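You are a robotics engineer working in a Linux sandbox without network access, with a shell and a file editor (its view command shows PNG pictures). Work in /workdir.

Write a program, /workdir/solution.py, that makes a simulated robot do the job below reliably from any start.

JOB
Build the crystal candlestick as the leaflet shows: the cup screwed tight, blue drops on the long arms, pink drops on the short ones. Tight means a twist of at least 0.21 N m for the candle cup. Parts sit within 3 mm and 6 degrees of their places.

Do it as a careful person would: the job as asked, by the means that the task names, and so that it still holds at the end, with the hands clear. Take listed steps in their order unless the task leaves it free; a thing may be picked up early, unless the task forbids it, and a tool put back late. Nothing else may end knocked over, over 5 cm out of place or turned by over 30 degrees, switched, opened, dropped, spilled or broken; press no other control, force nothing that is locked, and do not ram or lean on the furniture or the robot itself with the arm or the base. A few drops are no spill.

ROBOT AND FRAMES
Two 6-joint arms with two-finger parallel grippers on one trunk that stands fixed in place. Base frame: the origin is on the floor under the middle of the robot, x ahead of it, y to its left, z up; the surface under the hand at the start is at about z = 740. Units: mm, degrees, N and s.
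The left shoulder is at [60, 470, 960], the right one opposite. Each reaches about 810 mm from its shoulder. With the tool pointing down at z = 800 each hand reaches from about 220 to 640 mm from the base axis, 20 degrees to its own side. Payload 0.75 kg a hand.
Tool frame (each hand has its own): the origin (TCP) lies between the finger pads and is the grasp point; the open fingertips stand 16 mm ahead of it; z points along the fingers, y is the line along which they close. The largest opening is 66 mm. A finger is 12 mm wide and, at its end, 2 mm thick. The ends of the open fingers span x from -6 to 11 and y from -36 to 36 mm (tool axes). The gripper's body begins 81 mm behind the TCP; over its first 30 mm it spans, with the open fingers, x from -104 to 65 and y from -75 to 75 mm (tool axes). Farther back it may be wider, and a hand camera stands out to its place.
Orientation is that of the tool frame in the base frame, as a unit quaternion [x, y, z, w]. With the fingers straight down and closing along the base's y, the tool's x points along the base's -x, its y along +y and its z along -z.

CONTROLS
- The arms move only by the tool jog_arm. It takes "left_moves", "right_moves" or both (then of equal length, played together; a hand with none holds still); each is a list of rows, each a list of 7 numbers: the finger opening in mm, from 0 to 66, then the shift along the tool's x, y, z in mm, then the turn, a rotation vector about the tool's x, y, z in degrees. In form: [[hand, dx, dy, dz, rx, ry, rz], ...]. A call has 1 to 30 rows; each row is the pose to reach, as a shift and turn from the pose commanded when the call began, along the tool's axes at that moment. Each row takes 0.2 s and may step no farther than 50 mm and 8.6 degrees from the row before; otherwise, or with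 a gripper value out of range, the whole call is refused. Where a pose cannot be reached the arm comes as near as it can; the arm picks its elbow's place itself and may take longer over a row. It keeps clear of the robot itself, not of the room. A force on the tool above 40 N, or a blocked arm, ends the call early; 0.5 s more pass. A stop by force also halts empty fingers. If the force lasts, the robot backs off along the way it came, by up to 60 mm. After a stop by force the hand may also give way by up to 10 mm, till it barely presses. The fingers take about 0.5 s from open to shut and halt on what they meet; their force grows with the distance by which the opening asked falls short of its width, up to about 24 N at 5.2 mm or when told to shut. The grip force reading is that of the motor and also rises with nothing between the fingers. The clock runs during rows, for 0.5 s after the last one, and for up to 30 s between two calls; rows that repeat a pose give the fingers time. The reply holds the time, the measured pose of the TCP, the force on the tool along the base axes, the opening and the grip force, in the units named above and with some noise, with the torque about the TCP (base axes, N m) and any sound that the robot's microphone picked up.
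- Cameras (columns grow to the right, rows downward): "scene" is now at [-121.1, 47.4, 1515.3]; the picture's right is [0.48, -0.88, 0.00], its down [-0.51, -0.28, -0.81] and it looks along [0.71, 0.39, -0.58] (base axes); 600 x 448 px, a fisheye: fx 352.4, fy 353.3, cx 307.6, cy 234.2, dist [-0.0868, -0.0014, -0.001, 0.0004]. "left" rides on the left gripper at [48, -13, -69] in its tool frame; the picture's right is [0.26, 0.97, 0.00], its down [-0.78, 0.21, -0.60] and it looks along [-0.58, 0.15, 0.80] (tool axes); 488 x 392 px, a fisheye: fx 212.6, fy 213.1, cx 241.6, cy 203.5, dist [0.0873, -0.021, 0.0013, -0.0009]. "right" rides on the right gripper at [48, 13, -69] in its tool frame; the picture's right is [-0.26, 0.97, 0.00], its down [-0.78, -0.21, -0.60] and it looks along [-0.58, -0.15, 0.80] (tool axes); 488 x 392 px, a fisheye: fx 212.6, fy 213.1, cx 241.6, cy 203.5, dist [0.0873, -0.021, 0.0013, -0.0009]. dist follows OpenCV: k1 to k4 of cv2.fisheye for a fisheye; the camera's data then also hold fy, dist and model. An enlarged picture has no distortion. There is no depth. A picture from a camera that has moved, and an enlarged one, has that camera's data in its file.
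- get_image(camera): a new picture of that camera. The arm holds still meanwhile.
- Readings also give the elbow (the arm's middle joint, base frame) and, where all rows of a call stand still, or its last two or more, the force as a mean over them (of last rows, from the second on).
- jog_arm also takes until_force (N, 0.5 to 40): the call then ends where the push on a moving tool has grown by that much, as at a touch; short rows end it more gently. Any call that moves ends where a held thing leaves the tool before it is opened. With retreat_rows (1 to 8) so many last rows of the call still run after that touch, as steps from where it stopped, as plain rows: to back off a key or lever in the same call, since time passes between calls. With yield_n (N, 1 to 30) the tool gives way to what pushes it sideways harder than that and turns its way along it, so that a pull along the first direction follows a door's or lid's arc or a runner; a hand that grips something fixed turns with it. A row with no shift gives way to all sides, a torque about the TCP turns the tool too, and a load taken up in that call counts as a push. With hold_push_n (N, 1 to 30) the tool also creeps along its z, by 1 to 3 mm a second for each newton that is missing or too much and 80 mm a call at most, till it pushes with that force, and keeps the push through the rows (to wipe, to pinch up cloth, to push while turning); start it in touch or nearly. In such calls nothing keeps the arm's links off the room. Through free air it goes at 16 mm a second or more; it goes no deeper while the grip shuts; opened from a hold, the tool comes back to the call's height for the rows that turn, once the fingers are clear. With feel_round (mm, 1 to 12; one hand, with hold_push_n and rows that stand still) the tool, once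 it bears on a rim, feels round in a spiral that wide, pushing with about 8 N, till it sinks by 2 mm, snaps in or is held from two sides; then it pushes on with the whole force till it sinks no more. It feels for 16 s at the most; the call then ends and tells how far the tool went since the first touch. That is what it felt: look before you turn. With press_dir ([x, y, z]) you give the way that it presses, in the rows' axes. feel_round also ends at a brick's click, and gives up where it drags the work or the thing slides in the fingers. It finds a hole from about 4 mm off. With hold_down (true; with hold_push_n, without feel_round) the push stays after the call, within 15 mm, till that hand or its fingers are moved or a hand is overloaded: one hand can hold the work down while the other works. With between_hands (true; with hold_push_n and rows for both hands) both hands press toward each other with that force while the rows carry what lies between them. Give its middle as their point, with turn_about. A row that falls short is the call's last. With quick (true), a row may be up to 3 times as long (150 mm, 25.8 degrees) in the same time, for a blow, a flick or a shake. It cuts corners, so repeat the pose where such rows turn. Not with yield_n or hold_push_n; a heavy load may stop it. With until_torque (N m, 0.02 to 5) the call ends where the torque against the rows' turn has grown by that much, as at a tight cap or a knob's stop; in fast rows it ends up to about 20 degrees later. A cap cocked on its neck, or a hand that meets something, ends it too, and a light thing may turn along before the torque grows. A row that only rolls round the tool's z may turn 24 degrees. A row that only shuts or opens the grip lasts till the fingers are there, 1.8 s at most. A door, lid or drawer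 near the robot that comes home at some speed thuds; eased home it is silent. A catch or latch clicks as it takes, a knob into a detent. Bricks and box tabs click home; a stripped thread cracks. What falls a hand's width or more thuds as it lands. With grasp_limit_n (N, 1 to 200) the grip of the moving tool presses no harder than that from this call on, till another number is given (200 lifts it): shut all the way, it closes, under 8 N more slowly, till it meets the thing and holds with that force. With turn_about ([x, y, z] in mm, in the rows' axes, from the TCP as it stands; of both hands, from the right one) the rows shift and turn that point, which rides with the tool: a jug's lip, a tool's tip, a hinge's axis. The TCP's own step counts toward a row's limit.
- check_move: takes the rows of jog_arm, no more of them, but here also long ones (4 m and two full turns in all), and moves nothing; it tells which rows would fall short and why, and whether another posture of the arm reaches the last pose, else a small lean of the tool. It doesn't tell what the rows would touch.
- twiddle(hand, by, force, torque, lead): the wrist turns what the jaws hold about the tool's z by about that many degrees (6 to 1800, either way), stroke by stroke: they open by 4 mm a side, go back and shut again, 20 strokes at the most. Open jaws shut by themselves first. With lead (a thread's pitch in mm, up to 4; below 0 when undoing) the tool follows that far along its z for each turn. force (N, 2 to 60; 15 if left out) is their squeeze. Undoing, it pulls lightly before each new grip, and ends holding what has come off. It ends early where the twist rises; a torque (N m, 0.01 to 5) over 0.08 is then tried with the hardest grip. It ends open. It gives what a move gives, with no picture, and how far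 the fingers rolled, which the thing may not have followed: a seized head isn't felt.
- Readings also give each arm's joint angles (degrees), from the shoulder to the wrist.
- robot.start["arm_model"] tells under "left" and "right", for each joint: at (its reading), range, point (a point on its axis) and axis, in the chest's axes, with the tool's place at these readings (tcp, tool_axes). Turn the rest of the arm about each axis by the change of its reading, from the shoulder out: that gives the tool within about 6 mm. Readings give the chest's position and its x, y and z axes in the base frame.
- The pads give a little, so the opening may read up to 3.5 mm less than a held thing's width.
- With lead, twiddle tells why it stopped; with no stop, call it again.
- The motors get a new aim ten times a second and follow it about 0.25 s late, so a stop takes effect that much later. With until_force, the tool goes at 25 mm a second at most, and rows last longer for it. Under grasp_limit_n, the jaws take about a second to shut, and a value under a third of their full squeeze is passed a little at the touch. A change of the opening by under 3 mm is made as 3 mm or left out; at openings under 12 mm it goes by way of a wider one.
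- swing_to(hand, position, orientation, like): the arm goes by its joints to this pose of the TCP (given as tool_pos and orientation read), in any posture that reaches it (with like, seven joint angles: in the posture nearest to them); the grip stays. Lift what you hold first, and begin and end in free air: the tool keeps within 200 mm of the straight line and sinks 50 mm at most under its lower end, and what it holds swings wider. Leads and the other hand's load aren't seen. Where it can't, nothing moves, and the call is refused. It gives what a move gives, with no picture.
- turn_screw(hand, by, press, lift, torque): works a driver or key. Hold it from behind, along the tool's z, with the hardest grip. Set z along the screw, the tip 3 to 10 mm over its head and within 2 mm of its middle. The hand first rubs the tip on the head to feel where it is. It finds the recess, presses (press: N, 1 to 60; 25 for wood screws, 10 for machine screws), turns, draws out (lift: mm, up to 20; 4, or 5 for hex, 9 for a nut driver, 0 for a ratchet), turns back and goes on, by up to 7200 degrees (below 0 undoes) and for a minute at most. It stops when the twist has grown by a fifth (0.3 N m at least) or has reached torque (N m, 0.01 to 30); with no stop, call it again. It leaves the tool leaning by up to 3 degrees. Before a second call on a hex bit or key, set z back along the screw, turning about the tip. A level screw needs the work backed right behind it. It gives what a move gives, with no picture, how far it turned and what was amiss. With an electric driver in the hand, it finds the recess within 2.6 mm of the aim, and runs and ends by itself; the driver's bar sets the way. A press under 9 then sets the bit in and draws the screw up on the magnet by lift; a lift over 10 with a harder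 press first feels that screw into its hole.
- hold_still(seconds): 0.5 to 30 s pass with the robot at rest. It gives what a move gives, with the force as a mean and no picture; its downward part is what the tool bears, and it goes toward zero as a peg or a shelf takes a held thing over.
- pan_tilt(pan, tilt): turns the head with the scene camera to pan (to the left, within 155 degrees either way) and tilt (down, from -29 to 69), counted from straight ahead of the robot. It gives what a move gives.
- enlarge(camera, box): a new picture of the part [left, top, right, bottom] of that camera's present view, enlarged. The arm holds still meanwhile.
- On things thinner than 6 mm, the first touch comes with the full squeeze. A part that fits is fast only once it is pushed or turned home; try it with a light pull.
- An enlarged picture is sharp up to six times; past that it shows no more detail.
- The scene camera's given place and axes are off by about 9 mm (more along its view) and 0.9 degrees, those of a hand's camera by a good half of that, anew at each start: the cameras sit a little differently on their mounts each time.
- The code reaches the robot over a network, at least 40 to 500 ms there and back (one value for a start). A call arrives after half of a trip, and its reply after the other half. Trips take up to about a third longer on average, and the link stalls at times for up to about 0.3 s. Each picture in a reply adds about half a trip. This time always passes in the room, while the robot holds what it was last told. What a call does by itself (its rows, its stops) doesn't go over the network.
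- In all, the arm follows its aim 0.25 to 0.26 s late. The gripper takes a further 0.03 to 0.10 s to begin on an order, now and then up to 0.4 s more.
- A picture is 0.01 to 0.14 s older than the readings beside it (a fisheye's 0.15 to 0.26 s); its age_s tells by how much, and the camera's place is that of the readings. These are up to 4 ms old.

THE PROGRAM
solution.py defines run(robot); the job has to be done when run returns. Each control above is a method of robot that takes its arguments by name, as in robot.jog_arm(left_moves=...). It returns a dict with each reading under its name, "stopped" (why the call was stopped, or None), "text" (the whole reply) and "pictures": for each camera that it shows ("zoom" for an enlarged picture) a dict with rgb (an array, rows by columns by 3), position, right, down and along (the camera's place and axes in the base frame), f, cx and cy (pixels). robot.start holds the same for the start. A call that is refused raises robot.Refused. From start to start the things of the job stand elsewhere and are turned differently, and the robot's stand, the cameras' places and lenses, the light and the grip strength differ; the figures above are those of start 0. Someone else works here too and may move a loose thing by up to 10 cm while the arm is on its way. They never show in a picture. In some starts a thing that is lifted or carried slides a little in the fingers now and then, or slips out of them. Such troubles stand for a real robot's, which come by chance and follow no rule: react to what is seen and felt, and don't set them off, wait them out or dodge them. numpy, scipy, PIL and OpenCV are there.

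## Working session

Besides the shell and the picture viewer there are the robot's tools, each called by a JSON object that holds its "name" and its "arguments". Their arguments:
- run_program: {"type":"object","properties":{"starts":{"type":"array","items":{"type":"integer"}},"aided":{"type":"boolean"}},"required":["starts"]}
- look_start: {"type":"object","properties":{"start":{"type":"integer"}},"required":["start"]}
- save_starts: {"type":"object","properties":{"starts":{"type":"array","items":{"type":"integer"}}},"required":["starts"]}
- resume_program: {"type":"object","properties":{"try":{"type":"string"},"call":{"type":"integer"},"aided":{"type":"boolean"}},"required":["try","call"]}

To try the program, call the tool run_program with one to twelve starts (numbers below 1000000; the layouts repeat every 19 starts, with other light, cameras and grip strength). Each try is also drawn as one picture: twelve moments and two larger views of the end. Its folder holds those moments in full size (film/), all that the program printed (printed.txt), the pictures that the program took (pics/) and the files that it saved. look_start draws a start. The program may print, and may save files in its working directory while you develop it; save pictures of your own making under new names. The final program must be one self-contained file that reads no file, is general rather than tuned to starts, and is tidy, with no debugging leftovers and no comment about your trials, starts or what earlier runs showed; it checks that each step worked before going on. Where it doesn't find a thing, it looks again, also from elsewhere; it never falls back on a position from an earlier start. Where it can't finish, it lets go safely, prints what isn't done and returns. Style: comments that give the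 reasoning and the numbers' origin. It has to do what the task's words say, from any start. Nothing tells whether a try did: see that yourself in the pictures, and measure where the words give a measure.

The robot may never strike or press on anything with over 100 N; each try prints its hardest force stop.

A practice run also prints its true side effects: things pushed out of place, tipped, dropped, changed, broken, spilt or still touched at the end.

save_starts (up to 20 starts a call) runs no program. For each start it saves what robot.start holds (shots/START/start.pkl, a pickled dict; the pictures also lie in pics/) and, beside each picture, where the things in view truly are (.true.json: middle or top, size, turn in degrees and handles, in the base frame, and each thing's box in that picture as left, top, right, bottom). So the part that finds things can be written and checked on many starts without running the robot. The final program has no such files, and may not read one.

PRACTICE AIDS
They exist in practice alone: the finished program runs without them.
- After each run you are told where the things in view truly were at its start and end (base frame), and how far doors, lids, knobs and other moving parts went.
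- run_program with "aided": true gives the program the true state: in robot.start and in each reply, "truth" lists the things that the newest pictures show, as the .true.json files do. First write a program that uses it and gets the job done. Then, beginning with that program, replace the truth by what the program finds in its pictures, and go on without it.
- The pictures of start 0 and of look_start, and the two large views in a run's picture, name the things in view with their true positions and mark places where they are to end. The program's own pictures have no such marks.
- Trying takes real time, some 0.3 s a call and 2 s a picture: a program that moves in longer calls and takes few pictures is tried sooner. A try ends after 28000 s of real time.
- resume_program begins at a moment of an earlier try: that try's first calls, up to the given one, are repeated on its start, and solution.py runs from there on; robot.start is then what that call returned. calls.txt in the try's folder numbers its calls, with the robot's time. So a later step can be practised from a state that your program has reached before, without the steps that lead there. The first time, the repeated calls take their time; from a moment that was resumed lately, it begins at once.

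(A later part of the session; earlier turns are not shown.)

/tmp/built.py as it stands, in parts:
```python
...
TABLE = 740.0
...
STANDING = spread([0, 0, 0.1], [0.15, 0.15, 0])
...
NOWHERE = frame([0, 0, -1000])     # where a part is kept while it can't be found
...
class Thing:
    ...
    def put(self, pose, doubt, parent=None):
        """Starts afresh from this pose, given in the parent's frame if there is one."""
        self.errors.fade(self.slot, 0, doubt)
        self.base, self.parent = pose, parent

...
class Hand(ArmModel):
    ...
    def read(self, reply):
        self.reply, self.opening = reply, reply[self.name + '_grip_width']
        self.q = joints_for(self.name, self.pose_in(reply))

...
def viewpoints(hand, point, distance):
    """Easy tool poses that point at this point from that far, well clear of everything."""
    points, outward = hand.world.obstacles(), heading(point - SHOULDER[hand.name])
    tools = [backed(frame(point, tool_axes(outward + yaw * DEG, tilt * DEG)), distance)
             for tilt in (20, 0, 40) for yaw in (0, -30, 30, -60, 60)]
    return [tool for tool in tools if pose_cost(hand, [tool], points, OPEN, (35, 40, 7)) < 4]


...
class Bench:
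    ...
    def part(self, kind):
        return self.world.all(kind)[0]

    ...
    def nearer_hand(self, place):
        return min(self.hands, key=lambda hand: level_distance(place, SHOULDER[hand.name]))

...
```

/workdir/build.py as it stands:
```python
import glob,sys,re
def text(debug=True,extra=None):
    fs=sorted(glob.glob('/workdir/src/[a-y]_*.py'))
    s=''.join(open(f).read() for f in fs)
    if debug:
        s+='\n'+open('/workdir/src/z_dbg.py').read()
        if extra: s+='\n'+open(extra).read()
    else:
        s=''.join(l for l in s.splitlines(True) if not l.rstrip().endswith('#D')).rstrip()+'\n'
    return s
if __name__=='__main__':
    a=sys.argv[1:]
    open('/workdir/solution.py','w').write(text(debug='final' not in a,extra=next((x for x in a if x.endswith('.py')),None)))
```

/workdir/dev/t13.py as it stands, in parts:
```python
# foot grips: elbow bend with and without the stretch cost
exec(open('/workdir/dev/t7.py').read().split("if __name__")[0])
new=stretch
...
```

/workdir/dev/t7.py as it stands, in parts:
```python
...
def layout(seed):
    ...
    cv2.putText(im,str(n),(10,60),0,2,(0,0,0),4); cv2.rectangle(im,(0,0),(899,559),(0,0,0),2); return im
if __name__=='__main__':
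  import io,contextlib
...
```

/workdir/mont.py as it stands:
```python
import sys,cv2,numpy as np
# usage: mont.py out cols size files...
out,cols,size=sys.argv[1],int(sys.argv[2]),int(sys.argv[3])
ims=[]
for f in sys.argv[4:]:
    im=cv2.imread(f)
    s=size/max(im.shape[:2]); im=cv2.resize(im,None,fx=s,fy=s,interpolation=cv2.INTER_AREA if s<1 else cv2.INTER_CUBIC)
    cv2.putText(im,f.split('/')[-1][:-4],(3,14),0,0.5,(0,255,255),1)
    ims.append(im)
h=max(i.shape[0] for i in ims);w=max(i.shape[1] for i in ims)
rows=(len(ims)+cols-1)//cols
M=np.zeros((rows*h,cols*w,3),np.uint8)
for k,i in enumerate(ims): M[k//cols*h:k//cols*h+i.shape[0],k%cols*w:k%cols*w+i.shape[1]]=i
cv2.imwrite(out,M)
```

{"name": "run_program", "arguments": {"starts": [79,87,60], "aided": true}}

```text
start 79: the program ran to its end; ended at 168 s after 113 calls; force stops 1, the hardest at 40 N; side effects: none; picture: runs/046_start79/film.png
truly, at the start (base frame, mm): candlestick foot middle [469.0, 9.0, 817.0], turned -93.0 degrees; round stem bead middle [582.0, -11.0, 761.0], turned -121.0 degrees; long stem bead middle [499.0, -339.0, 768.0], turned 83.0 degrees; hook crown middle [464.0, 249.0, 748.0], turned 167.0 degrees; candle middle [346.0, -32.0, 775.0], turned 165.0 degrees; long prism drop middle [314.0, -106.0, 789.0], turned -10.0 degrees; long prism drop middle [359.0, -114.0, 789.0], turned -10.0 degrees; long prism drop middle [404.0, -123.0, 789.0], turned -10.0 degrees; long prism drop middle [450.0, -131.0, 789.0], turned -10.0 degrees; short prism drop middle [427.0, -209.0, 778.0], turned -8.0 degrees; short prism drop middle [473.0, -216.0, 778.0], turned -8.0 degrees; short prism drop middle [518.0, -222.0, 778.0], turned -8.0 degrees; short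 prism drop middle [564.0, -229.0, 778.0], turned -8.0 degrees; candle cup middle [599.0, -99.0, 755.0], turned -108.0 degrees; drop holder middle [382.0, -118.0, 753.0], turned -100.0 degrees; drop holder middle [496.0, -219.0, 753.0], turned -98.0 degrees
truly, at the end (base frame, mm): candlestick foot middle [319.0, 131.0, 817.0], turned -150.0 degrees; round stem bead middle [582.0, -11.0, 761.0], turned -121.0 degrees; long stem bead middle [499.0, -339.0, 768.0], turned 83.0 degrees; hook crown middle [464.0, 249.0, 748.0], turned 167.0 degrees; candle middle [346.0, -32.0, 775.0], turned 165.0 degrees; long prism drop middle [314.0, -106.0, 789.0], turned -10.0 degrees; long prism drop middle [359.0, -114.0, 789.0], turned -10.0 degrees; long prism drop middle [404.0, -123.0, 789.0], turned -10.0 degrees; long prism drop middle [450.0, -131.0, 789.0], turned -10.0 degrees; short prism drop middle [427.0, -209.0, 778.0], turned -8.0 degrees; short prism drop middle [473.0, -216.0, 778.0], turned -8.0 degrees; short prism drop middle [518.0, -222.0, 778.0], turned -8.0 degrees; short prism drop middle [564.0, -229.0, 778.0], turned -8.0 degrees; candle cup middle [599.0, -99.0, 755.0], turned -108.0 degrees; drop holder middle [382.0, -118.0, 753.0], turned -100.0 degrees; sample sign middle [700.0, 268.0, 757.0], turned -84.0 degrees

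start 87: the program ran to its end; ended at 189 s after 118 calls; force stops 0; side effects: none; picture: runs/046_start87/film.png
truly, at the start (base frame, mm): candlestick foot middle [403.0, 22.0, 817.0], turned 13.0 degrees; round stem bead middle [467.0, 177.0, 761.0], turned -71.0 degrees; long stem bead middle [277.0, -224.0, 768.0], turned -116.0 degrees; hook crown middle [379.0, 375.0, 748.0], turned -102.0 degrees; candle middle [403.0, 118.0, 775.0], turned -114.0 degrees; long prism drop middle [380.0, -136.0, 789.0], turned 10.0 degrees; long prism drop middle [426.0, -127.0, 789.0], turned 10.0 degrees; long prism drop middle [471.0, -119.0, 789.0], turned 10.0 degrees; long prism drop middle [516.0, -111.0, 789.0], turned 10.0 degrees; short prism drop middle [377.0, -235.0, 778.0], turned 12.0 degrees; short prism drop middle [422.0, -226.0, 778.0], turned 12.0 degrees; short prism drop middle [467.0, -217.0, 778.0], turned 12.0 degrees; short prism drop middle [512.0, -208.0, 778.0], turned 12.0 degrees; candle cup middle [564.0, 83.0, 755.0], turned 28.0 degrees; drop holder middle [448.0, -123.0, 753.0], turned -80.0 degrees; drop holder middle [445.0, -221.0, 753.0], turned -78.0 degrees
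truly, at the end (base frame, mm): candlestick foot middle [319.0, 10.0, 817.0], turned 8.0 degrees; round stem bead middle [467.0, 177.0, 761.0], turned -71.0 degrees; long stem bead middle [277.0, -224.0, 768.0], turned -116.0 degrees; hook crown middle [379.0, 375.0, 748.0], turned -102.0 degrees; candle middle [380.0, 231.0, 775.0], turned -149.0 degrees; long prism drop middle [380.0, -136.0, 789.0], turned 10.0 degrees; long prism drop middle [426.0, -127.0, 789.0], turned 10.0 degrees; long prism drop middle [471.0, -119.0, 789.0], turned 10.0 degrees; long prism drop middle [516.0, -111.0, 789.0], turned 10.0 degrees; short prism drop middle [377.0, -235.0, 778.0], turned 12.0 degrees; short prism drop middle [422.0, -226.0, 778.0], turned 12.0 degrees; short prism drop middle [467.0, -217.0, 778.0], turned 12.0 degrees; short prism drop middle [512.0, -208.0, 778.0], turned 12.0 degrees; candle cup middle [564.0, 83.0, 755.0], turned 28.0 degrees; drop holder middle [448.0, -123.0, 753.0], turned -80.0 degrees; drop holder middle [445.0, -221.0, 753.0], turned -78.0 degrees
Could not stand the foot within reach: the foot is not where it was.

start 60: the program ran to its end; ended at 182 s after 104 calls; force stops 0; side effects: none; picture: runs/046_start60/film.png
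truly, at the start (base frame, mm): candlestick foot middle [469.0, 9.0, 817.0], turned -93.0 degrees; round stem bead middle [582.0, -11.0, 761.0], turned -121.0 degrees; long stem bead middle [499.0, -339.0, 768.0], turned 83.0 degrees; hook crown middle [464.0, 249.0, 748.0], turned 167.0 degrees; candle middle [346.0, -32.0, 775.0], turned 165.0 degrees; long prism drop middle [314.0, -106.0, 789.0], turned -10.0 degrees; long prism drop middle [359.0, -114.0, 789.0], turned -10.0 degrees; long prism drop middle [404.0, -123.0, 789.0], turned -10.0 degrees; long prism drop middle [450.0, -131.0, 789.0], turned -10.0 degrees; short prism drop middle [427.0, -209.0, 778.0], turned -8.0 degrees; short prism drop middle [473.0, -216.0, 778.0], turned -8.0 degrees; short prism drop middle [518.0, -222.0, 778.0], turned -8.0 degrees; short prism drop middle [564.0, -229.0, 778.0], turned -8.0 degrees; candle cup middle [599.0, -99.0, 755.0], turned -108.0 degrees; drop holder middle [382.0, -118.0, 753.0], turned -100.0 degrees; drop holder middle [496.0, -219.0, 753.0], turned -98.0 degrees
truly, at the end (base frame, mm): candlestick foot middle [321.0, 129.0, 817.0], turned -90.0 degrees; round stem bead middle [582.0, -11.0, 761.0], turned -121.0 degrees; long stem bead middle [499.0, -339.0, 768.0], turned 83.0 degrees; hook crown middle [464.0, 249.0, 748.0], turned 167.0 degrees; candle middle [346.0, -32.0, 775.0], turned 165.0 degrees; long prism drop middle [314.0, -106.0, 789.0], turned -10.0 degrees; long prism drop middle [359.0, -114.0, 789.0], turned -10.0 degrees; long prism drop middle [404.0, -123.0, 789.0], turned -10.0 degrees; long prism drop middle [450.0, -131.0, 789.0], turned -10.0 degrees; short prism drop middle [427.0, -209.0, 778.0], turned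 -8.0 degrees; short prism drop middle [473.0, -216.0, 778.0], turned -8.0 degrees; short prism drop middle [518.0, -222.0, 778.0], turned -8.0 degrees; candle cup middle [599.0, -99.0, 755.0], turned -108.0 degrees; drop holder middle [382.0, -118.0, 753.0], turned -100.0 degrees; drop holder middle [496.0, -219.0, 753.0], turned -98.0 degrees; sample sign middle [700.0, 268.0, 757.0], turned -84.0 degrees
Could not old: the foot is not where it was.
```

```bash
cd /workdir && for d in runs/046_*; do echo $d; grep "FOOT\|SETBACK\|STOP:\|take foot" $d/log.txt | cut -c1-190; done
```

```text
runs/046_start60
== call 55 t 94 take foot left tilt 10.0
== call 59 t 108 SETBACK old the foot is not where it was
== call 65 t 120 take foot left tilt 10.0
== call 80 t 143 FOOT new left bend 56.4 [21, 19, 19, 18, 18, 17] TRUE [0. 0.] z 4.5 yaw 0 tilt 1/1 foot [375.0, 96.0] -101
== call 87 t 155 take foot left tilt 10.0
runs/046_start79
== call 55 t 85 take foot left tilt 10.0
      call {} STOP: stopped in row 1 (left hand): the force on the tool passed its limit at 40 N (the readings are from after the stop); the commanded pose is now the measured one F [-12.7, 
== call 68 t 108 FOOT old left bend 28.3 [20, 'STOP'] TRUE [0. 0.] z 0.5 yaw 0 tilt 0/0 foot [462.0, 16.0] -93
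== call 75 t 118 take foot left tilt 30.0
== call 91 t 134 FOOT new left bend 62.2 [24, 23, 23, 20, 20, 15] TRUE [0. 0.] z 4.5 yaw 0 tilt 1/1 foot [428.0, 42.0] -107
== call 98 t 144 take foot left tilt 30.0
runs/046_start87
== call 70 t 123 take foot left tilt 0.0
== call 86 t 144 FOOT old left bend 39.4 [36, 31, 30, 27, 21, 20] TRUE [0. 0.] z 6.5 yaw 0 tilt 1/1 foot [337.0, 57.0] 2
== call 93 t 156 take foot left tilt 20.0
== call 108 t 174 FOOT new left bend 70.1 [19, 20, 19, 19, 18, 17] TRUE [0. 0.] z 7.5 yaw 0 tilt 1/1 foot [336.0, 58.0] 2
== call 115 t 185 take foot left tilt 10.0
== call 118 t 188 SETBACK stand the foot within reach the foot is not where it was
```

```bash
cd /workdir && python3 build.py final && python3 -m py_compile solution.py && awk 'length>100' solution.py && cp solution.py dev/final_047.py && rm -rf dev/src_047 && cp -r src dev/src_047 && diff dev/final_044.py solution.py
```

```text
1430a1431,1437
> def stretch(hand, tool):
>     """A further cost of this pose under a heavy load. The force is reckoned from the joints'
>     torques, and a straighter elbow magnifies their friction in it, up to the 40 N of a stop."""
>     bend = joints_for(hand.name, tool)[2] - ELBOW_BEND
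>     return (max(0, 65 - bend / DEG) / 12) ** 2
> 
> 
1486c1493
<             yield cost + lean, hand, grip
---
>             yield cost + lean + (thing.kind == 'foot') * stretch(hand, tool), hand, grip
1898,1900c1905
<         if thing.kind == 'foot':
<             hand.move(tool(15), learn=False)
<         else:
---
>         if thing.kind != 'foot':
1901a1907,1908
>         elif level_distance(thing.place, goal[:3, 3]) > 5:
>             hand.move(tool(15), learn=False)
```

{"name": "run_program", "arguments": {"starts": [88,89,90,91,92,93,94,95,96,97]}}

```text
start 88: the program ran to its end; ended at 1178 s after 697 calls; force stops 0; side effects: none; picture: runs/047_start88/film.png
truly, at the start (base frame, mm): candlestick foot middle [568.0, 108.0, 817.0], turned 63.0 degrees; round stem bead middle [310.0, 168.0, 761.0], turned -154.0 degrees; long stem bead middle [564.0, -90.0, 768.0], turned -115.0 degrees; hook crown middle [505.0, 340.0, 748.0], turned -165.0 degrees; candle middle [447.0, -22.0, 775.0], turned -93.0 degrees; long prism drop middle [283.0, -86.0, 789.0], turned -6.0 degrees; long prism drop middle [329.0, -91.0, 789.0], turned -6.0 degrees; long prism drop middle [375.0, -95.0, 789.0], turned -6.0 degrees; long prism drop middle [420.0, -100.0, 789.0], turned -6.0 degrees; short prism drop middle [439.0, -169.0, 778.0], turned -2.0 degrees; short prism drop middle [485.0, -170.0, 778.0], turned -2.0 degrees; short prism drop middle [531.0, -171.0, 778.0], turned -2.0 degrees; short prism drop middle [577.0, -172.0, 778.0], turned -2.0 degrees; candle cup middle [418.0, 114.0, 755.0], turned 124.0 degrees; drop holder middle [352.0, -93.0, 753.0], turned -96.0 degrees; drop holder middle [508.0, -171.0, 753.0], turned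 -92.0 degrees
truly, at the end (base frame, mm): candlestick foot middle [323.0, 101.0, 817.0], turned -43.0 degrees; round stem bead middle [322.0, 101.0, 793.0], turned -164.0 degrees; long stem bead middle [322.0, 100.0, 842.0], turned 171.0 degrees; hook crown middle [322.0, 100.0, 878.0], turned 46.0 degrees; candle middle [323.0, 100.0, 934.0], turned -109.0 degrees; long prism drop middle [267.0, 152.0, 834.0], turned -44.0 degrees; long prism drop middle [378.0, 49.0, 834.0], turned 136.0 degrees; long prism drop middle [270.0, 44.0, 834.0], turned 46.0 degrees; long prism drop middle [375.0, 156.0, 834.0], turned -133.0 degrees; short prism drop middle [377.0, 103.0, 845.0], turned -179.0 degrees; short prism drop middle [320.0, 156.0, 845.0], turned -89.0 degrees; short prism drop middle [268.0, 98.0, 845.0], turned 1.0 degrees; short prism drop middle [325.0, 47.0, 845.0], turned 91.0 degrees; candle cup middle [323.0, 101.0, 901.0], turned -48.0 degrees
The candlestick is built; the cup took 0.31 N m.

start 89: the program ran to its end; ended at 1364 s after 668 calls; force stops 0; side effects: none; picture: runs/047_start89/film.png
truly, at the start (base frame, mm): candlestick foot middle [581.0, 199.0, 817.0], turned -84.0 degrees; round stem bead middle [334.0, 233.0, 761.0], turned 8.0 degrees; long stem bead middle [431.0, 123.0, 768.0], turned 53.0 degrees; hook crown middle [582.0, 385.0, 748.0], turned -90.0 degrees; candle middle [428.0, 258.0, 775.0], turned 46.0 degrees; long prism drop middle [361.0, -38.0, 789.0], turned 16.0 degrees; long prism drop middle [405.0, -26.0, 789.0], turned 16.0 degrees; long prism drop middle [450.0, -13.0, 789.0], turned 16.0 degrees; long prism drop middle [494.0, -1.0, 789.0], turned 16.0 degrees; short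 prism drop middle [349.0, -144.0, 778.0], turned -17.0 degrees; short prism drop middle [393.0, -157.0, 778.0], turned -17.0 degrees; short prism drop middle [437.0, -171.0, 778.0], turned -17.0 degrees; short prism drop middle [481.0, -184.0, 778.0], turned -17.0 degrees; candle cup middle [287.0, 38.0, 755.0], turned -36.0 degrees; drop holder middle [415.0, -164.0, 753.0], turned -107.0 degrees; drop holder middle [427.0, -20.0, 753.0], turned -74.0 degrees
truly, at the end (base frame, mm): candlestick foot middle [314.0, 117.0, 817.0], turned -52.0 degrees; round stem bead middle [314.0, 116.0, 793.0], turned 50.0 degrees; long stem bead middle [314.0, 117.0, 842.0], turned 129.0 degrees; hook crown middle [314.0, 117.0, 878.0], turned -53.0 degrees; candle middle [314.0, 116.0, 934.0], turned 23.0 degrees; long prism drop middle [361.0, 57.0, 834.0], turned 127.0 degrees; long prism drop middle [267.0, 176.0, 834.0], turned -53.0 degrees; long prism drop middle [374.0, 163.0, 834.0], turned -143.0 degrees; long prism drop middle [254.0, 70.0, 834.0], turned 38.0 degrees; short prism drop middle [320.0, 171.0, 845.0], turned -99.0 degrees; short prism drop middle [260.0, 123.0, 845.0], turned -8.0 degrees; candle cup middle [314.0, 117.0, 901.0], turned -122.0 degrees
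The candlestick is built; the cup took 0.29 N m.

start 90: the program ran to its end; ended at 1214 s after 663 calls; force stops 0; side effects: none; picture: runs/047_start90/film.png
truly, at the start (base frame, mm): candlestick foot middle [521.0, 28.0, 817.0], turned 165.0 degrees; round stem bead middle [387.0, 62.0, 761.0], turned -169.0 degrees; long stem bead middle [333.0, -210.0, 768.0], turned 74.0 degrees; hook crown middle [477.0, 228.0, 748.0], turned 41.0 degrees; candle middle [479.0, -139.0, 775.0], turned 174.0 degrees; long prism drop middle [440.0, -235.0, 789.0], turned 1.0 degrees; long prism drop middle [486.0, -234.0, 789.0], turned 1.0 degrees; long prism drop middle [532.0, -233.0, 789.0], turned 1.0 degrees; long prism drop middle [578.0, -232.0, 789.0], turned 1.0 degrees; short prism drop middle [414.0, -320.0, 778.0], turned -12.0 degrees; short prism drop middle [459.0, -330.0, 778.0], turned -12.0 degrees; short prism drop middle [504.0, -339.0, 778.0], turned -12.0 degrees; short prism drop middle [548.0, -349.0, 778.0], turned -12.0 degrees; candle cup middle [554.0, -76.0, 755.0], turned -151.0 degrees; drop holder middle [481.0, -334.0, 753.0], turned -102.0 degrees; drop holder middle [509.0, -233.0, 753.0], turned -89.0 degrees
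truly, at the end (base frame, mm): candlestick foot middle [327.0, 68.0, 817.0], turned 48.0 degrees; round stem bead middle [327.0, 68.0, 793.0], turned 124.0 degrees; long stem bead middle [327.0, 68.0, 842.0], turned 77.0 degrees; hook crown middle [327.0, 68.0, 878.0], turned -43.0 degrees; candle middle [327.0, 68.0, 934.0], turned -165.0 degrees; long prism drop middle [271.0, 119.0, 834.0], turned -43.0 degrees; long prism drop middle [275.0, 10.0, 834.0], turned 47.0 degrees; long prism drop middle [383.0, 18.0, 834.0], turned 137.0 degrees; long prism drop middle [379.0, 125.0, 834.0], turned -133.0 degrees; short prism drop middle [381.0, 71.0, 845.0], turned -178.0 degrees; short prism drop middle [324.0, 122.0, 845.0], turned -88.0 degrees; short prism drop middle [273.0, 65.0, 845.0], turned 2.0 degrees; short prism drop middle [331.0, 14.0, 845.0], turned 92.0 degrees; candle cup middle [327.0, 68.0, 901.0], turned 176.0 degrees; drop holder middle [481.0, -334.0, 753.0], turned -102.0 degrees; drop holder middle [507.0, -234.0, 753.0], turned -88.0 degrees
The candlestick is built; the cup took 0.28 N m.

start 91: the program ran to its end; ended at 1158 s after 703 calls; force stops 0; side effects: none; picture: runs/047_start91/film.png
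truly, at the start (base frame, mm): candlestick foot middle [531.0, -1.0, 817.0], turned -164.0 degrees; round stem bead middle [303.0, 160.0, 761.0], turned -24.0 degrees; long stem bead middle [497.0, 127.0, 768.0], turned 73.0 degrees; hook crown middle [497.0, 292.0, 748.0], turned -163.0 degrees; candle middle [307.0, 37.0, 775.0], turned -40.0 degrees; long prism drop middle [357.0, -131.0, 789.0], turned 3.0 degrees; long prism drop middle [403.0, -128.0, 789.0], turned 3.0 degrees; long prism drop middle [449.0, -126.0, 789.0], turned 3.0 degrees; long prism drop middle [495.0, -123.0, 789.0], turned 3.0 degrees; short prism drop middle [452.0, -230.0, 778.0], turned -12.0 degrees; short prism drop middle [497.0, -239.0, 778.0], turned -12.0 degrees; short prism drop middle [542.0, -249.0, 778.0], turned -12.0 degrees; short prism drop middle [587.0, -259.0, 778.0], turned -12.0 degrees; candle cup middle [414.0, 108.0, 755.0], turned -117.0 degrees; drop holder middle [520.0, -244.0, 753.0], turned -102.0 degrees; drop holder middle [426.0, -127.0, 753.0], turned -87.0 degrees
truly, at the end (base frame, mm): candlestick foot middle [366.0, 53.0, 817.0], turned 148.0 degrees; round stem bead middle [366.0, 52.0, 793.0], turned -58.0 degrees; long stem bead middle [366.0, 53.0, 842.0], turned -53.0 degrees; hook crown middle [366.0, 53.0, 878.0], turned 58.0 degrees; candle middle [366.0, 52.0, 934.0], turned -125.0 degrees; long prism drop middle [300.0, 92.0, 834.0], turned -32.0 degrees; long prism drop middle [326.0, -13.0, 834.0], turned 58.0 degrees; long prism drop middle [431.0, 13.0, 834.0], turned 148.0 degrees; long prism drop middle [405.0, 118.0, 834.0], turned -122.0 degrees; short prism drop middle [419.0, 66.0, 845.0], turned -167.0 degrees;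 short prism drop middle [353.0, 106.0, 845.0], turned -77.0 degrees; short prism drop middle [313.0, 39.0, 845.0], turned 13.0 degrees; short prism drop middle [379.0, 1.0, 845.0], turned 103.0 degrees; candle cup middle [366.0, 53.0, 901.0], turned 114.0 degrees; drop holder middle [521.0, -244.0, 753.0], turned -102.0 degrees
The candlestick is built; the cup took 0.27 N m.

start 92: the program ran to its end; ended at 1260 s after 624 calls; force stops 0; side effects: none; picture: runs/047_start92/film.png
truly, at the start (base frame, mm): candlestick foot middle [389.0, 34.0, 817.0], turned -40.0 degrees; round stem bead middle [542.0, 17.0, 761.0], turned -51.0 degrees; long stem bead middle [581.0, -375.0, 768.0], turned -148.0 degrees; hook crown middle [544.0, 281.0, 748.0], turned -172.0 degrees; candle middle [538.0, -93.0, 775.0], turned 3.0 degrees; long prism drop middle [317.0, -163.0, 789.0], turned -17.0 degrees; long prism drop middle [361.0, -177.0, 789.0], turned -17.0 degrees; long prism drop middle [404.0, -191.0, 789.0], turned -17.0 degrees; long prism drop middle [448.0, -204.0, 789.0], turned -17.0 degrees; short prism drop middle [414.0, -272.0, 778.0], turned -3.0 degrees; short prism drop middle [460.0, -274.0, 778.0], turned -3.0 degrees; short prism drop middle [506.0, -276.0, 778.0], turned -3.0 degrees; short prism drop middle [552.0, -278.0, 778.0], turned -3.0 degrees; candle cup middle [378.0, 205.0, 755.0], turned 148.0 degrees; drop holder middle [382.0, -184.0, 753.0], turned -107.0 degrees; drop holder middle [483.0, -275.0, 753.0], turned -93.0 degrees
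truly, at the end (base frame, mm): candlestick foot middle [305.0, 48.0, 817.0], turned -19.0 degrees; round stem bead middle [305.0, 49.0, 793.0], turned -109.0 degrees; long stem bead middle [304.0, 49.0, 842.0], turned -75.0 degrees; hook crown middle [304.0, 49.0, 878.0], turned 160.0 degrees; candle middle [304.0, 49.0, 934.0], turned 44.0 degrees; long prism drop middle [280.0, -23.0, 834.0], turned 70.0 degrees; long prism drop middle [374.0, 25.0, 834.0], turned 160.0 degrees; long prism drop middle [329.0, 121.0, 834.0], turned -110.0 degrees; long prism drop middle [231.0, 74.0, 834.0], turned -19.0 degrees; short prism drop middle [280.0, 97.0, 845.0], turned -65.0 degrees; short prism drop middle [255.0, 24.0, 845.0], turned 26.0 degrees; short prism drop middle [328.0, 0.0, 845.0], turned 115.0 degrees; candle cup middle [305.0, 48.0, 901.0], turned 93.0 degrees; drop holder middle [483.0, -275.0, 753.0], turned -92.0 degrees; drop holder middle [382.0, -185.0, 753.0], turned -107.0 degrees
Could not stand the foot within reach: the foot is not where it was.
The candlestick is built; the cup took 0.29 N m.

start 93: the program ran to its end; ended at 1136 s after 655 calls; force stops 0; side effects: none; picture: runs/047_start93/film.png
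truly, at the start (base frame, mm): candlestick foot middle [456.0, 48.0, 817.0], turned 53.0 degrees; round stem bead middle [307.0, -124.0, 761.0], turned 91.0 degrees; long stem bead middle [530.0, -365.0, 768.0], turned 90.0 degrees; hook crown middle [443.0, 260.0, 748.0], turned -77.0 degrees; candle middle [286.0, -273.0, 775.0], turned 117.0 degrees; long prism drop middle [371.0, -205.0, 789.0], turned 7.0 degrees; long prism drop middle [417.0, -199.0, 789.0], turned 7.0 degrees; long prism drop middle [462.0, -194.0, 789.0], turned 7.0 degrees; long prism drop middle [508.0, -189.0, 789.0], turned 7.0 degrees; short prism drop middle [421.0, -270.0, 778.0], turned 0.0 degrees; short prism drop middle [467.0, -270.0, 778.0], turned 0.0 degrees; short prism drop middle [513.0, -270.0, 778.0], turned 0.0 degrees; short prism drop middle [559.0, -270.0, 778.0], turned 0.0 degrees; candle cup middle [611.0, -47.0, 755.0], turned 107.0 degrees; drop holder middle [440.0, -197.0, 753.0], turned -83.0 degrees; drop holder middle [490.0, -270.0, 753.0], turned -90.0 degrees
truly, at the end (base frame, mm): candlestick foot middle [326.0, 67.0, 817.0], turned -45.0 degrees; round stem bead middle [325.0, 68.0, 793.0], turned 77.0 degrees; long stem bead middle [326.0, 67.0, 842.0], turned 10.0 degrees; hook crown middle [326.0, 67.0, 878.0], turned 135.0 degrees; candle middle [325.0, 67.0, 934.0], turned 27.0 degrees; long prism drop middle [271.0, 121.0, 834.0], turned -45.0 degrees; long prism drop middle [273.0, 13.0, 834.0], turned 44.0 degrees; long prism drop middle [379.0, 15.0, 834.0], turned 135.0 degrees; long prism drop middle [379.0, 121.0, 834.0], turned -135.0 degrees; short prism drop middle [379.0, 68.0, 845.0], turned 179.0 degrees; short prism drop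 middle [325.0, 120.0, 845.0], turned -90.0 degrees; short prism drop middle [272.0, 66.0, 845.0], turned 0.0 degrees; short prism drop middle [326.0, 13.0, 845.0], turned 89.0 degrees; candle cup middle [326.0, 67.0, 901.0], turned -8.0 degrees; drop holder middle [490.0, -270.0, 753.0], turned -90.0 degrees; drop holder middle [438.0, -198.0, 753.0], turned -83.0 degrees
The candlestick is built; the cup took 0.29 N m.

start 94: the program ran to its end; ended at 1233 s after 691 calls; force stops 0; side effects: none; picture: runs/047_start94/film.png
truly, at the start (base frame, mm): candlestick foot middle [493.0, 2.0, 817.0], turned -87.0 degrees; round stem bead middle [605.0, -110.0, 761.0], turned 88.0 degrees; long stem bead middle [433.0, -105.0, 768.0], turned 133.0 degrees; hook crown middle [509.0, 197.0, 748.0], turned -81.0 degrees; candle middle [379.0, 164.0, 775.0], turned 98.0 degrees; long prism drop middle [464.0, -199.0, 789.0], turned 10.0 degrees; long prism drop middle [510.0, -191.0, 789.0], turned 10.0 degrees; long prism drop middle [555.0, -184.0, 789.0], turned 10.0 degrees; long prism drop middle [600.0, -176.0, 789.0], turned 10.0 degrees; short prism drop middle [340.0, -302.0, 778.0], turned 13.0 degrees; short prism drop middle [385.0, -292.0, 778.0], turned 13.0 degrees; short prism drop middle [430.0, -282.0, 778.0], turned 13.0 degrees; short prism drop middle [475.0, -271.0, 778.0], turned 13.0 degrees; candle cup middle [585.0, 62.0, 755.0], turned 152.0 degrees; drop holder middle [407.0, -287.0, 753.0], turned -77.0 degrees; drop holder middle [532.0, -187.0, 753.0], turned -80.0 degrees
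truly, at the end (base frame, mm): candlestick foot middle [315.0, 13.0, 817.0], turned 24.0 degrees; round stem bead middle [315.0, 13.0, 793.0], turned -75.0 degrees; long stem bead middle [315.0, 14.0, 842.0], turned -141.0 degrees; hook crown middle [315.0, 13.0, 878.0], turned -66.0 degrees; candle middle [315.0, 13.0, 934.0], turned 54.0 degrees; long prism drop middle [346.0, -55.0, 834.0], turned 114.0 degrees; long prism drop middle [385.0, 46.0, 834.0], turned -155.0 degrees; long prism drop middle [285.0, 84.0, 834.0], turned 114.0 degrees; long prism drop middle [246.0, -18.0, 834.0], turned 24.0 degrees; short prism drop middle [264.0, 32.0, 845.0], turned -21.0 degrees; short prism drop middle [334.0, 65.0, 845.0], turned -111.0 degrees; short prism drop middle [296.0, -38.0, 845.0], turned 69.0 degrees; short prism drop middle [365.0, -5.0, 845.0], turned 159.0 degrees; candle cup middle [315.0, 13.0, 901.0], turned -167.0 degrees; drop holder middle [408.0, -286.0, 753.0], turned -77.0 degrees
The candlestick is built; the cup took 0.30 N m.

start 95: the program ran to its end; ended at 1290 s after 706 calls; force stops 0; side effects: none; picture: runs/047_start95/film.png
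truly, at the start (base frame, mm): candlestick foot middle [538.0, -27.0, 817.0], turned 3.0 degrees; round stem bead middle [622.0, 87.0, 761.0], turned 54.0 degrees; long stem bead middle [372.0, -216.0, 768.0], turned 149.0 degrees; hook crown middle [496.0, 295.0, 748.0], turned 131.0 degrees; candle middle [405.0, 39.0, 775.0], turned 180.0 degrees; long prism drop middle [497.0, -128.0, 789.0], turned -1.0 degrees; long prism drop middle [543.0, -128.0, 789.0], turned -1.0 degrees; long prism drop middle [589.0, -129.0, 789.0], turned -1.0 degrees; long prism drop middle [635.0, -130.0, 789.0], turned -1.0 degrees; short prism drop middle [458.0, -205.0, 778.0], turned -9.0 degrees; short prism drop middle [504.0, -212.0, 778.0], turned -9.0 degrees; short prism drop middle [549.0, -219.0, 778.0], turned -9.0 degrees; short prism drop middle [595.0, -226.0, 778.0], turned -9.0 degrees; candle cup middle [462.0, 65.0, 755.0], turned -160.0 degrees; drop holder middle [527.0, -215.0, 753.0], turned -99.0 degrees; drop holder middle [566.0, -129.0, 753.0], turned -91.0 degrees
truly, at the end (base frame, mm): candlestick foot middle [375.0, 66.0, 817.0], turned -32.0 degrees; round stem bead middle [375.0, 66.0, 793.0], turned 15.0 degrees; long stem bead middle [376.0, 66.0, 842.0], turned 20.0 degrees; hook crown middle [375.0, 66.0, 878.0], turned -33.0 degrees; candle middle [375.0, 66.0, 934.0], turned 132.0 degrees; long prism drop middle [310.0, 106.0, 834.0], turned -32.0 degrees; long prism drop middle [335.0, 1.0, 834.0], turned 57.0 degrees; long prism drop middle [440.0, 26.0, 834.0], turned 146.0 degrees; long prism drop middle [415.0, 130.0, 834.0], turned -122.0 degrees; short prism drop middle [428.0, 79.0, 845.0], turned -168.0 degrees; short prism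 drop middle [363.0, 119.0, 845.0], turned -78.0 degrees; short prism drop middle [322.0, 54.0, 845.0], turned 12.0 degrees; short prism drop middle [388.0, 13.0, 845.0], turned 102.0 degrees; candle cup middle [375.0, 66.0, 901.0], turned 145.0 degrees
Could not stand the foot within reach: the cup is not where it was.
The candlestick is built; the cup took 0.28 N m.

start 96: the program ran to its end; ended at 1173 s after 671 calls; force stops 0; side effects: none; picture: runs/047_start96/film.png
truly, at the start (base frame, mm): candlestick foot middle [500.0, -65.0, 817.0], turned 158.0 degrees; round stem bead middle [296.0, 148.0, 761.0], turned -83.0 degrees; long stem bead middle [625.0, -138.0, 768.0], turned -105.0 degrees; hook crown middle [516.0, 167.0, 748.0], turned -60.0 degrees; candle middle [371.0, 23.0, 775.0], turned -159.0 degrees; long prism drop middle [378.0, -181.0, 789.0], turned -4.0 degrees; long prism drop middle [424.0, -184.0, 789.0], turned -4.0 degrees; long prism drop middle [470.0, -187.0, 789.0], turned -4.0 degrees; long prism drop middle [516.0, -190.0, 789.0], turned -4.0 degrees; short prism drop middle [431.0, -317.0, 778.0], turned 16.0 degrees; short prism drop middle [476.0, -304.0, 778.0], turned 16.0 degrees; short prism drop middle [520.0, -291.0, 778.0], turned 16.0 degrees; short prism drop middle [564.0, -278.0, 778.0], turned 16.0 degrees; candle cup middle [386.0, -52.0, 755.0], turned -15.0 degrees; drop holder middle [498.0, -298.0, 753.0], turned -74.0 degrees; drop holder middle [447.0, -185.0, 753.0], turned -94.0 degrees
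truly, at the end (base frame, mm): candlestick foot middle [315.0, 26.0, 817.0], turned -98.0 degrees; round stem bead middle [314.0, 25.0, 793.0], turned 114.0 degrees; long stem bead middle [315.0, 26.0, 842.0], turned 25.0 degrees; hook crown middle [315.0, 26.0, 878.0], turned -8.0 degrees; candle middle [315.0, 26.0, 934.0], turned 165.0 degrees; long prism drop middle [389.0, 16.0, 834.0], turned 172.0 degrees; long prism drop middle [305.0, -49.0, 834.0], turned 81.0 degrees; long prism drop middle [325.0, 102.0, 834.0], turned -98.0 degrees; long prism drop middle [239.0, 36.0, 834.0], turned -8.0 degrees; short prism drop middle [281.0, 69.0, 845.0], turned -53.0 degrees; short prism drop middle [357.0, 59.0, 845.0], turned -144.0 degrees; short prism drop middle [271.0, -8.0, 845.0], turned 37.0 degrees; short prism drop middle [347.0, -16.0, 845.0], turned 127.0 degrees; candle cup middle [315.0, 26.0, 901.0], turned -60.0 degrees; drop holder middle [496.0, -298.0, 753.0], turned -74.0 degrees
Could not put on the crown: the crown is not where it was.
The candlestick is built; the cup took 0.32 N m.

start 97: the program ran to its end; ended at 1027 s after 394 calls; force stops 0; side effects: none; picture: runs/047_start97/film.png
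truly, at the start (base frame, mm): candlestick foot middle [331.0, 77.0, 817.0], turned -104.0 degrees; round stem bead middle [207.0, 259.0, 761.0], turned 124.0 degrees; long stem bead middle [465.0, 127.0, 768.0], turned -99.0 degrees; hook crown middle [416.0, 412.0, 748.0], turned 162.0 degrees; candle middle [504.0, -12.0, 775.0], turned -14.0 degrees; long prism drop middle [286.0, -47.0, 789.0], turned 3.0 degrees; long prism drop middle [332.0, -45.0, 789.0], turned 3.0 degrees; long prism drop middle [378.0, -43.0, 789.0], turned 3.0 degrees; long prism drop middle [424.0, -40.0, 789.0], turned 3.0 degrees; short prism drop middle [312.0, -143.0, 778.0], turned -13.0 degrees; short prism drop middle [357.0, -153.0, 778.0], turned -13.0 degrees; short prism drop middle [401.0, -164.0, 778.0], turned -13.0 degrees; short prism drop middle [446.0, -175.0, 778.0], turned -13.0 degrees; candle cup middle [415.0, 203.0, 755.0], turned -48.0 degrees; drop holder middle [355.0, -44.0, 753.0], turned -87.0 degrees; drop holder middle [379.0, -159.0, 753.0], turned -103.0 degrees
truly, at the end (base frame, mm): candlestick foot middle [306.0, 144.0, 817.0], turned -104.0 degrees; round stem bead middle [207.0, 259.0, 761.0], turned 124.0 degrees; long stem bead middle [465.0, 127.0, 768.0], turned -99.0 degrees; hook crown middle [416.0, 412.0, 748.0], turned 162.0 degrees; candle middle [504.0, -12.0, 775.0], turned -14.0 degrees; long prism drop middle [286.0, -47.0, 789.0], turned 3.0 degrees; long prism drop middle [332.0, -45.0, 789.0], turned 3.0 degrees; long prism drop middle [378.0, -43.0, 789.0], turned 3.0 degrees; long prism drop middle [424.0, -40.0, 789.0], turned 3.0 degrees; short prism drop middle [357.0, -153.0, 778.0], turned -13.0 degrees; short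 prism drop middle [401.0, -164.0, 778.0], turned -13.0 degrees; short prism drop middle [446.0, -175.0, 778.0], turned -13.0 degrees; candle cup middle [453.0, 252.0, 755.0], turned -47.0 degrees; drop holder middle [379.0, -159.0, 753.0], turned -103.0 degrees; drop holder middle [355.0, -44.0, 753.0], turned -87.0 degrees; stock jar middle [748.0, -300.0, 795.0], turned 130.0 degrees
Could not put on the round bead: the round bead is nowhere to be seen.
Could not put on the round bead: the round bead is nowhere to be seen.
Could not put on the round bead: the round bead is nowhere to be seen.
Could not put on the round bead: the round bead is nowhere to be seen.
Could not put on the round bead: the round bead is nowhere to be seen.
Could not put on the round bead: the round bead is nowhere to be seen.
Could not put on the round bead: the round bead is nowhere to be seen.
Not done: put on the round bead, put on the long bead, put on the crown, put on the cup, screw the cup tight, hang blue drop 1, hang blue drop 2, hang blue drop 3, hang blue drop 4, hang pink drop 1, hang pink drop 2, hang pink drop 3, hang pink drop 4, look the drops over, put in the candle, take the hands away
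```

```bash
cd /workdir; r=runs/047_start97; sed -n 1,130p $r/calls.txt | awk '{printf "%s:%s ",$1,substr($4,1,3)}'; echo; ls $r/pics/*.png | sed 's#.*/##;s/.png//' | head -70 | tr '\n' ' '; python3 mont.py /tmp/m1.png 2 640 $r/pics/002_scene.png $r/pics/005_zoom.png
```

```text
1:pan 2:get 3:swi 4:swi 5:enl 6:enl 7:jog 8:jog 9:get 10:enl 11:enl 12:jog 13:jog 14:enl 15:enl 16:enl 17:enl 18:jog 19:enl 20:enl 21:enl 22:jog 23:enl 24:enl 25:jog 26:enl 27:enl 28:enl 29:jog 30:jog 31:jog 32:get 33:enl 34:enl 35:enl 36:enl 37:jog 38:jog 39:enl 40:enl 41:enl 42:enl 43:jog 44:enl 45:enl 46:enl 47:jog 48:jog 49:enl 50:enl 51:enl 52:jog 53:enl 54:enl 55:enl 56:jog 57:jog 58:enl 59:jog 60:enl 61:jog 62:enl 63:jog 64:enl 65:jog 66:enl 67:jog 68:enl 69:jog 70:enl 71:jog 72:enl 73:jog 74:jog 75:enl 76:jog 77:enl 78:jog 79:jog 80:enl 81:jog 82:enl 83:jog 84:enl 85:jog 86:enl 87:jog 88:jog 89:enl 90:jog 91:enl 92:jog 93:jog 94:enl 95:jog 96:enl 97:jog 98:enl 99:jog 100:jog 101:jog 102:jog 103:enl 104:jog 105:jog 106:jog 107:jog 108:enl 109:jog 110:enl 111:jog 112:enl 113:jog 114:enl 115:jog 116:jog 117:jog 118:enl 119:jog 120:jog 121:jog 122:jog 123:enl 124:jog 125:jog 126:jog 127:jog 128:enl 129:enl 130:jog 
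000_left 000_right 000_scene 002_scene 005_zoom 006_zoom 011_left 012_zoom 013_zoom 017_zoom 018_zoom 019_zoom 020_zoom 023_zoom 024_zoom 025_zoom 028_zoom 029_zoom 032_zoom 033_zoom 034_zoom 040_right 041_zoom 042_zoom 043_zoom 044_zoom 048_zoom 049_zoom 050_zoom 051_zoom 054_zoom 055_zoom 056_zoom 060_zoom 061_zoom 062_zoom 066_zoom 067_zoom 068_zoom 073_zoom 075_zoom 078_zoom 081_zoom 084_zoom 086_zoom 089_zoom 091_zoom 095_zoom 098_zoom 102_zoom 104_zoom 107_zoom 109_zoom 113_zoom 115_zoom 119_zoom 121_zoom 123_zoom 129_zoom 135_zoom 137_zoom 139_zoom 142_zoom 146_zoom 152_zoom 157_zoom 158_zoom 161_zoom 163_zoom 165_zoom 
```

View /tmp/m1.png

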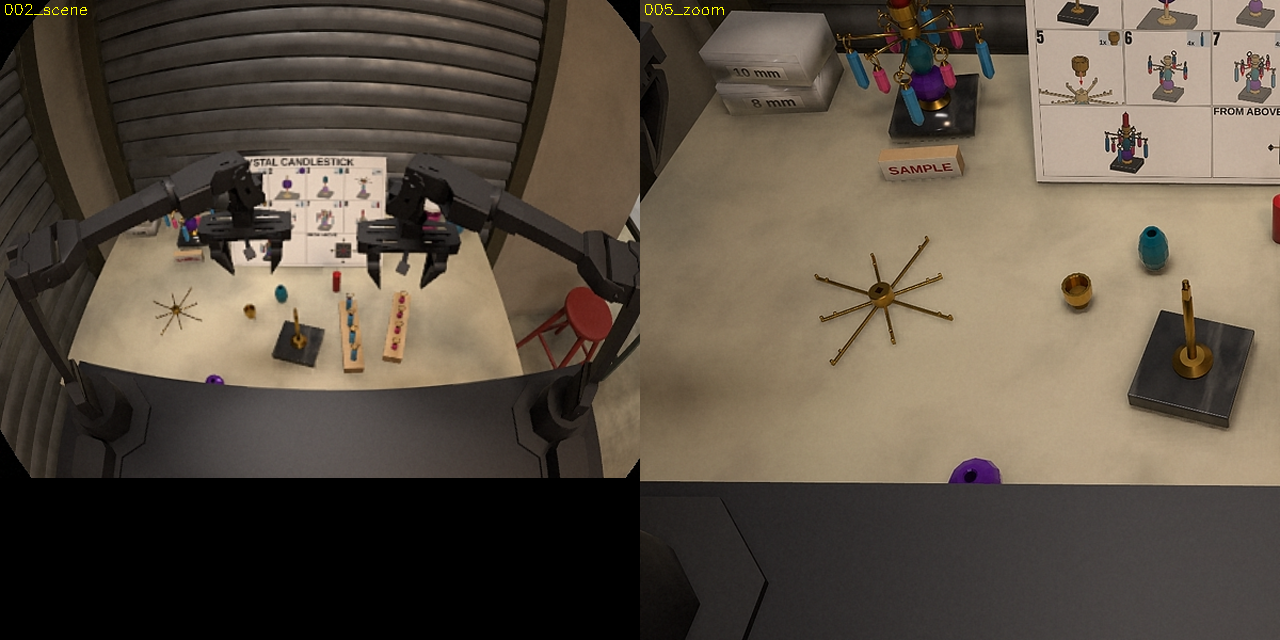

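```bash
cd /workdir && r=runs/047_start97; python3 mont.py /tmp/m1.png 6 220 $r/pics/{073,075,078,081,084,086,089,091,095,098,102,104,107,109,113,115,119,121}_zoom.png; cat $r/pics/073_zoom.json | head -c 700; cat dev/surv.py | head -40; ls dev/replay.py && head -30 dev/replay.py
```

```text
{"position": [267.5, 399.4, 994.1], "right": [0.9744, -0.2086, -0.0839], "down": [-0.0484, -0.5593, 0.8276], "along": [-0.2195, -0.8024, -0.5551], "f": 274.7, "cx": 249.7, "cy": 413.2, "age_s": 0.216}import sys
exec(open('/workdir/dev/lib.py').read())
DBG.quiet=2; DBG.say=classmethod(lambda *a:None)
exec(sys.argv[2] if len(sys.argv)>2 else '')
def load(p): J=json.load(open(p[:-4]+'.json')); J['rgb']=np.ascontiguousarray(cv2.imread(p)[...,::-1]); return J
bad=0; E=[]; M=[]
for d in sorted(sum((glob.glob('/workdir/runs/%s*'%r) for r in sys.argv[1].split(',')),[])):
    n=int(d.split('start')[-1]); P=sorted(glob.glob(d+'/pics/*zoom.png'),key=lambda p:int(p.split('/')[-1].split('_')[0]))[:2]
    class R:
        def enlarge(**k): return {'pictures':{'zoom':load(P.pop(0))}}
    W=World(); head=HeadCamera(W.errors,load(d+'/pics/002_scene.png')); S=Survey(W,panorama(R,head)); TT=true_things(n%19); o=''
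    for k in MARKS:
        t=W.all(k)[0]; S.find(t)
    S.map_table(); M.append(min(np.interp(T[1,3],GRID[0,:,1],W.back)-T[0,3] for kk,T in TT))
    for t in W.things:
        if t.kind in MARKS and not S.in_front(t,t.place): o+=' BEHIND '+t.kind; t.put(NOWHERE,STANDING)
    for k in MARKS:
        t=W.all(k)[0]; e=min(level_distance(T[:3,3],t.place) for kk,T in TT if kk==k.split()[-1] or kk==k)
        if t.missing: o+=' MISSING '+k
        elif e>30: o+=' WRONG %s %.0f'%(k,e)
        else: E.append(e)
    if o: print(d[14:],o,flush=True)
print(len(E),np.percentile(E,[50,90,100]))
print('back margin',np.sort(M)[:10])
dev/replay.py
exec(open('/workdir/dev/lib.py').read())
DBG.quiet=2
class Cam:
    def __init__(s,f,W): s.eye,s.name,s.tool,s.opening,s.W=f['eye'],f['cam'],f['tool'],f['w'],W
    def eye_rates(s): return np.zeros((6,len(s.W.errors.x)))
def records(runs,kind,hand=True):
    for d in sorted(sum((glob.glob('/workdir/runs/%s*'%r) for r in runs),[])):
        P=sorted(glob.glob(d+'/pics/*zoom.png'),key=lambda p:int(p.split('/')[-1].split('_')[0])); seen=set()
        for f in pickle.load(open(d+'/fits.pkl','rb')):
            if f['kind']==kind and (f['cam']!='scene')==hand and f['pic'] not in seen:
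                seen.add(f['pic']); yield dict(f,run=d[14:],file=P[f['pic']-1])
def setup(f):
    W=World(); c=Cam(f,W); W.arms={c.name:c}; J=json.load(open(f['file'][:-4]+'.json')); J['rgb']=cv2.imread(f['file'])[...,::-1]
    t=W.all(f['kind'])[0]; t.put(f['pose'],spread(1.5,1.5)); return W,t,Picture(c,J,f['white'])
```

View /tmp/m1.png

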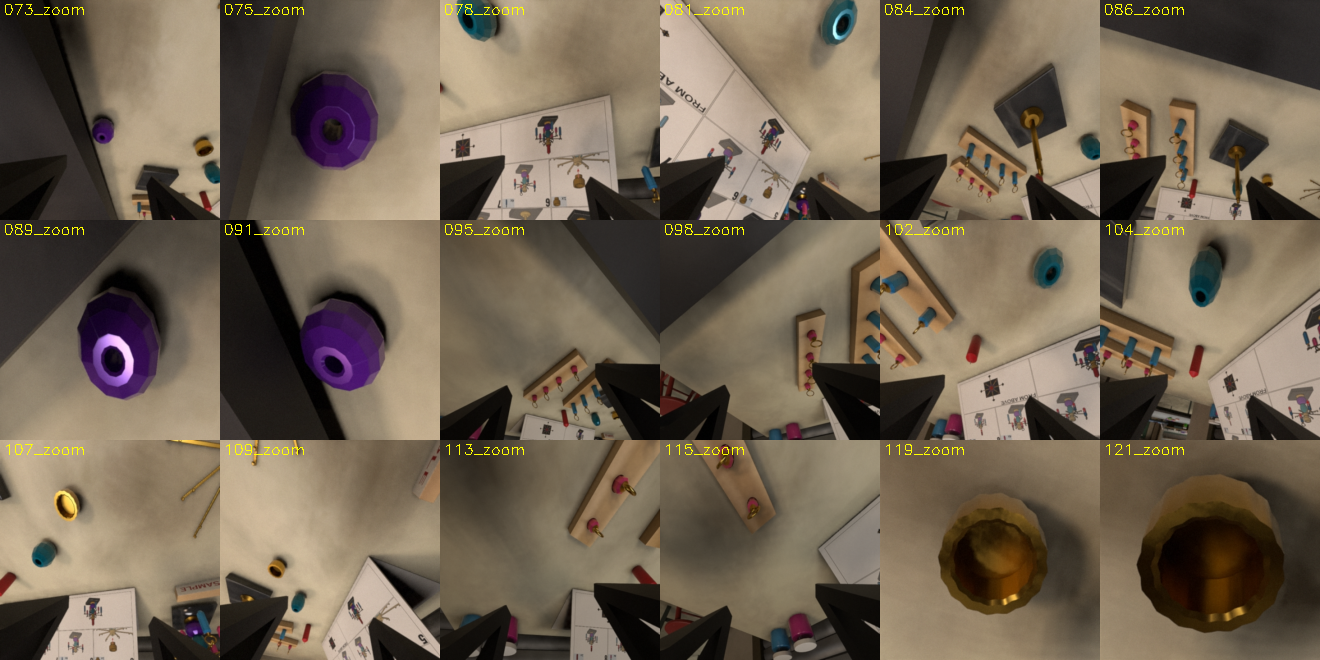

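```bash
cd /workdir && cat > dev/t14.py <<'E'
# number of viewpoints over the table
exec(open('/workdir/dev/t7.py').read().split("if __name__")[0])
J=layout(2); b=J.part('round bead'); print('bead',b.middle,[len(viewpoints(J.hands[0],b.middle,d)) for d in (110,145,180,220)])
for t in J.world.things:
    if not t.parent: t.put(NOWHERE,STANDING)
for d,z,c in ((110,21,(5,)),(220,0,())):
    print('distance',d)
    for x in range(700,180,-50):
        print(x,' '.join('%2d'%len(viewpoints(J.nearer_hand(p),p,d,*c[:int(A[0])])) for p in (np.array([x,y,TABLE+z]) for y in range(480,-401,-55))))
E
python3 dev/t14.py 0
```

```text
bead [207. 259. 761.] [0, 7, 9, 9]
distance 110
700  3  2  0  0  1  1  1  1  0  0  1  1  1  1  0  0  0
650  6  7  5  5  5  5  4  2  2  2  2  3  4  5  5  5  6
600 13 11  9 10  9  8  8  6  4  3  6  6  8  9 10 10 10
550 14 14 14 14 14 14 14  9  6  7  8  9 14 14 14 14 14
500 14 14 14 14 14 14 14 14  9  9  9 14 14 14 14 14 14
450 12 12 12 14 14 14 14 14 14  9 14 14 14 14 14 12 12
400 12 12 12 11 11 12 12 12 12 12 12 12 12 13 11 11 12
350  7  7  8 10 11 11 12 12 12 12 12 12 12 11 11 10  8
300  5  5  5  8 10 11 11 11 12 12 12 11 11 11  8  7  5
250  0  0  0  4  6  6  6  7  6  6  7  7  6  6  4  4  0
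200  0  0  0  0  0  0  0  0  0  0  0  0  0  0  0  0  0
distance 220
700  7  8  8  7  7  6  4  3  3  3  3  3  4  6  7  8  8
650  9  9  9  9  9  7  7  4  3  3  4  6  7  7  9  9  9
600 14 14 14 14  9  9  9  7  6  4  7  7  9  9  9 14 14
550 14 14 14 14 14 14  9  9  8  8  9  9  9 14 14 14 14
500 14 14 14 14 14 14 14  9  9  9  9 14 14 14 14 14 14
450 12 12 12 14 14 14 14 14  9  9 14 14 14 14 14 12 12
400 12 12 12 12 12 14 14 14 14 14 14 14 14 12 12 12 12
350 11 11 11 12 12 12 14 14 14 14 14 14 12 12 12 11 11
300  9  9  9 11 11 12 12 14 14 14 14 14 12 12 11  9  9
250  5  5  9  9  9 12 12 14 14 14 14 12 12 11  9  9  9
200  0  5  5  8  8 11 12 12 14 14 14 12 12  8  8  5  5
```

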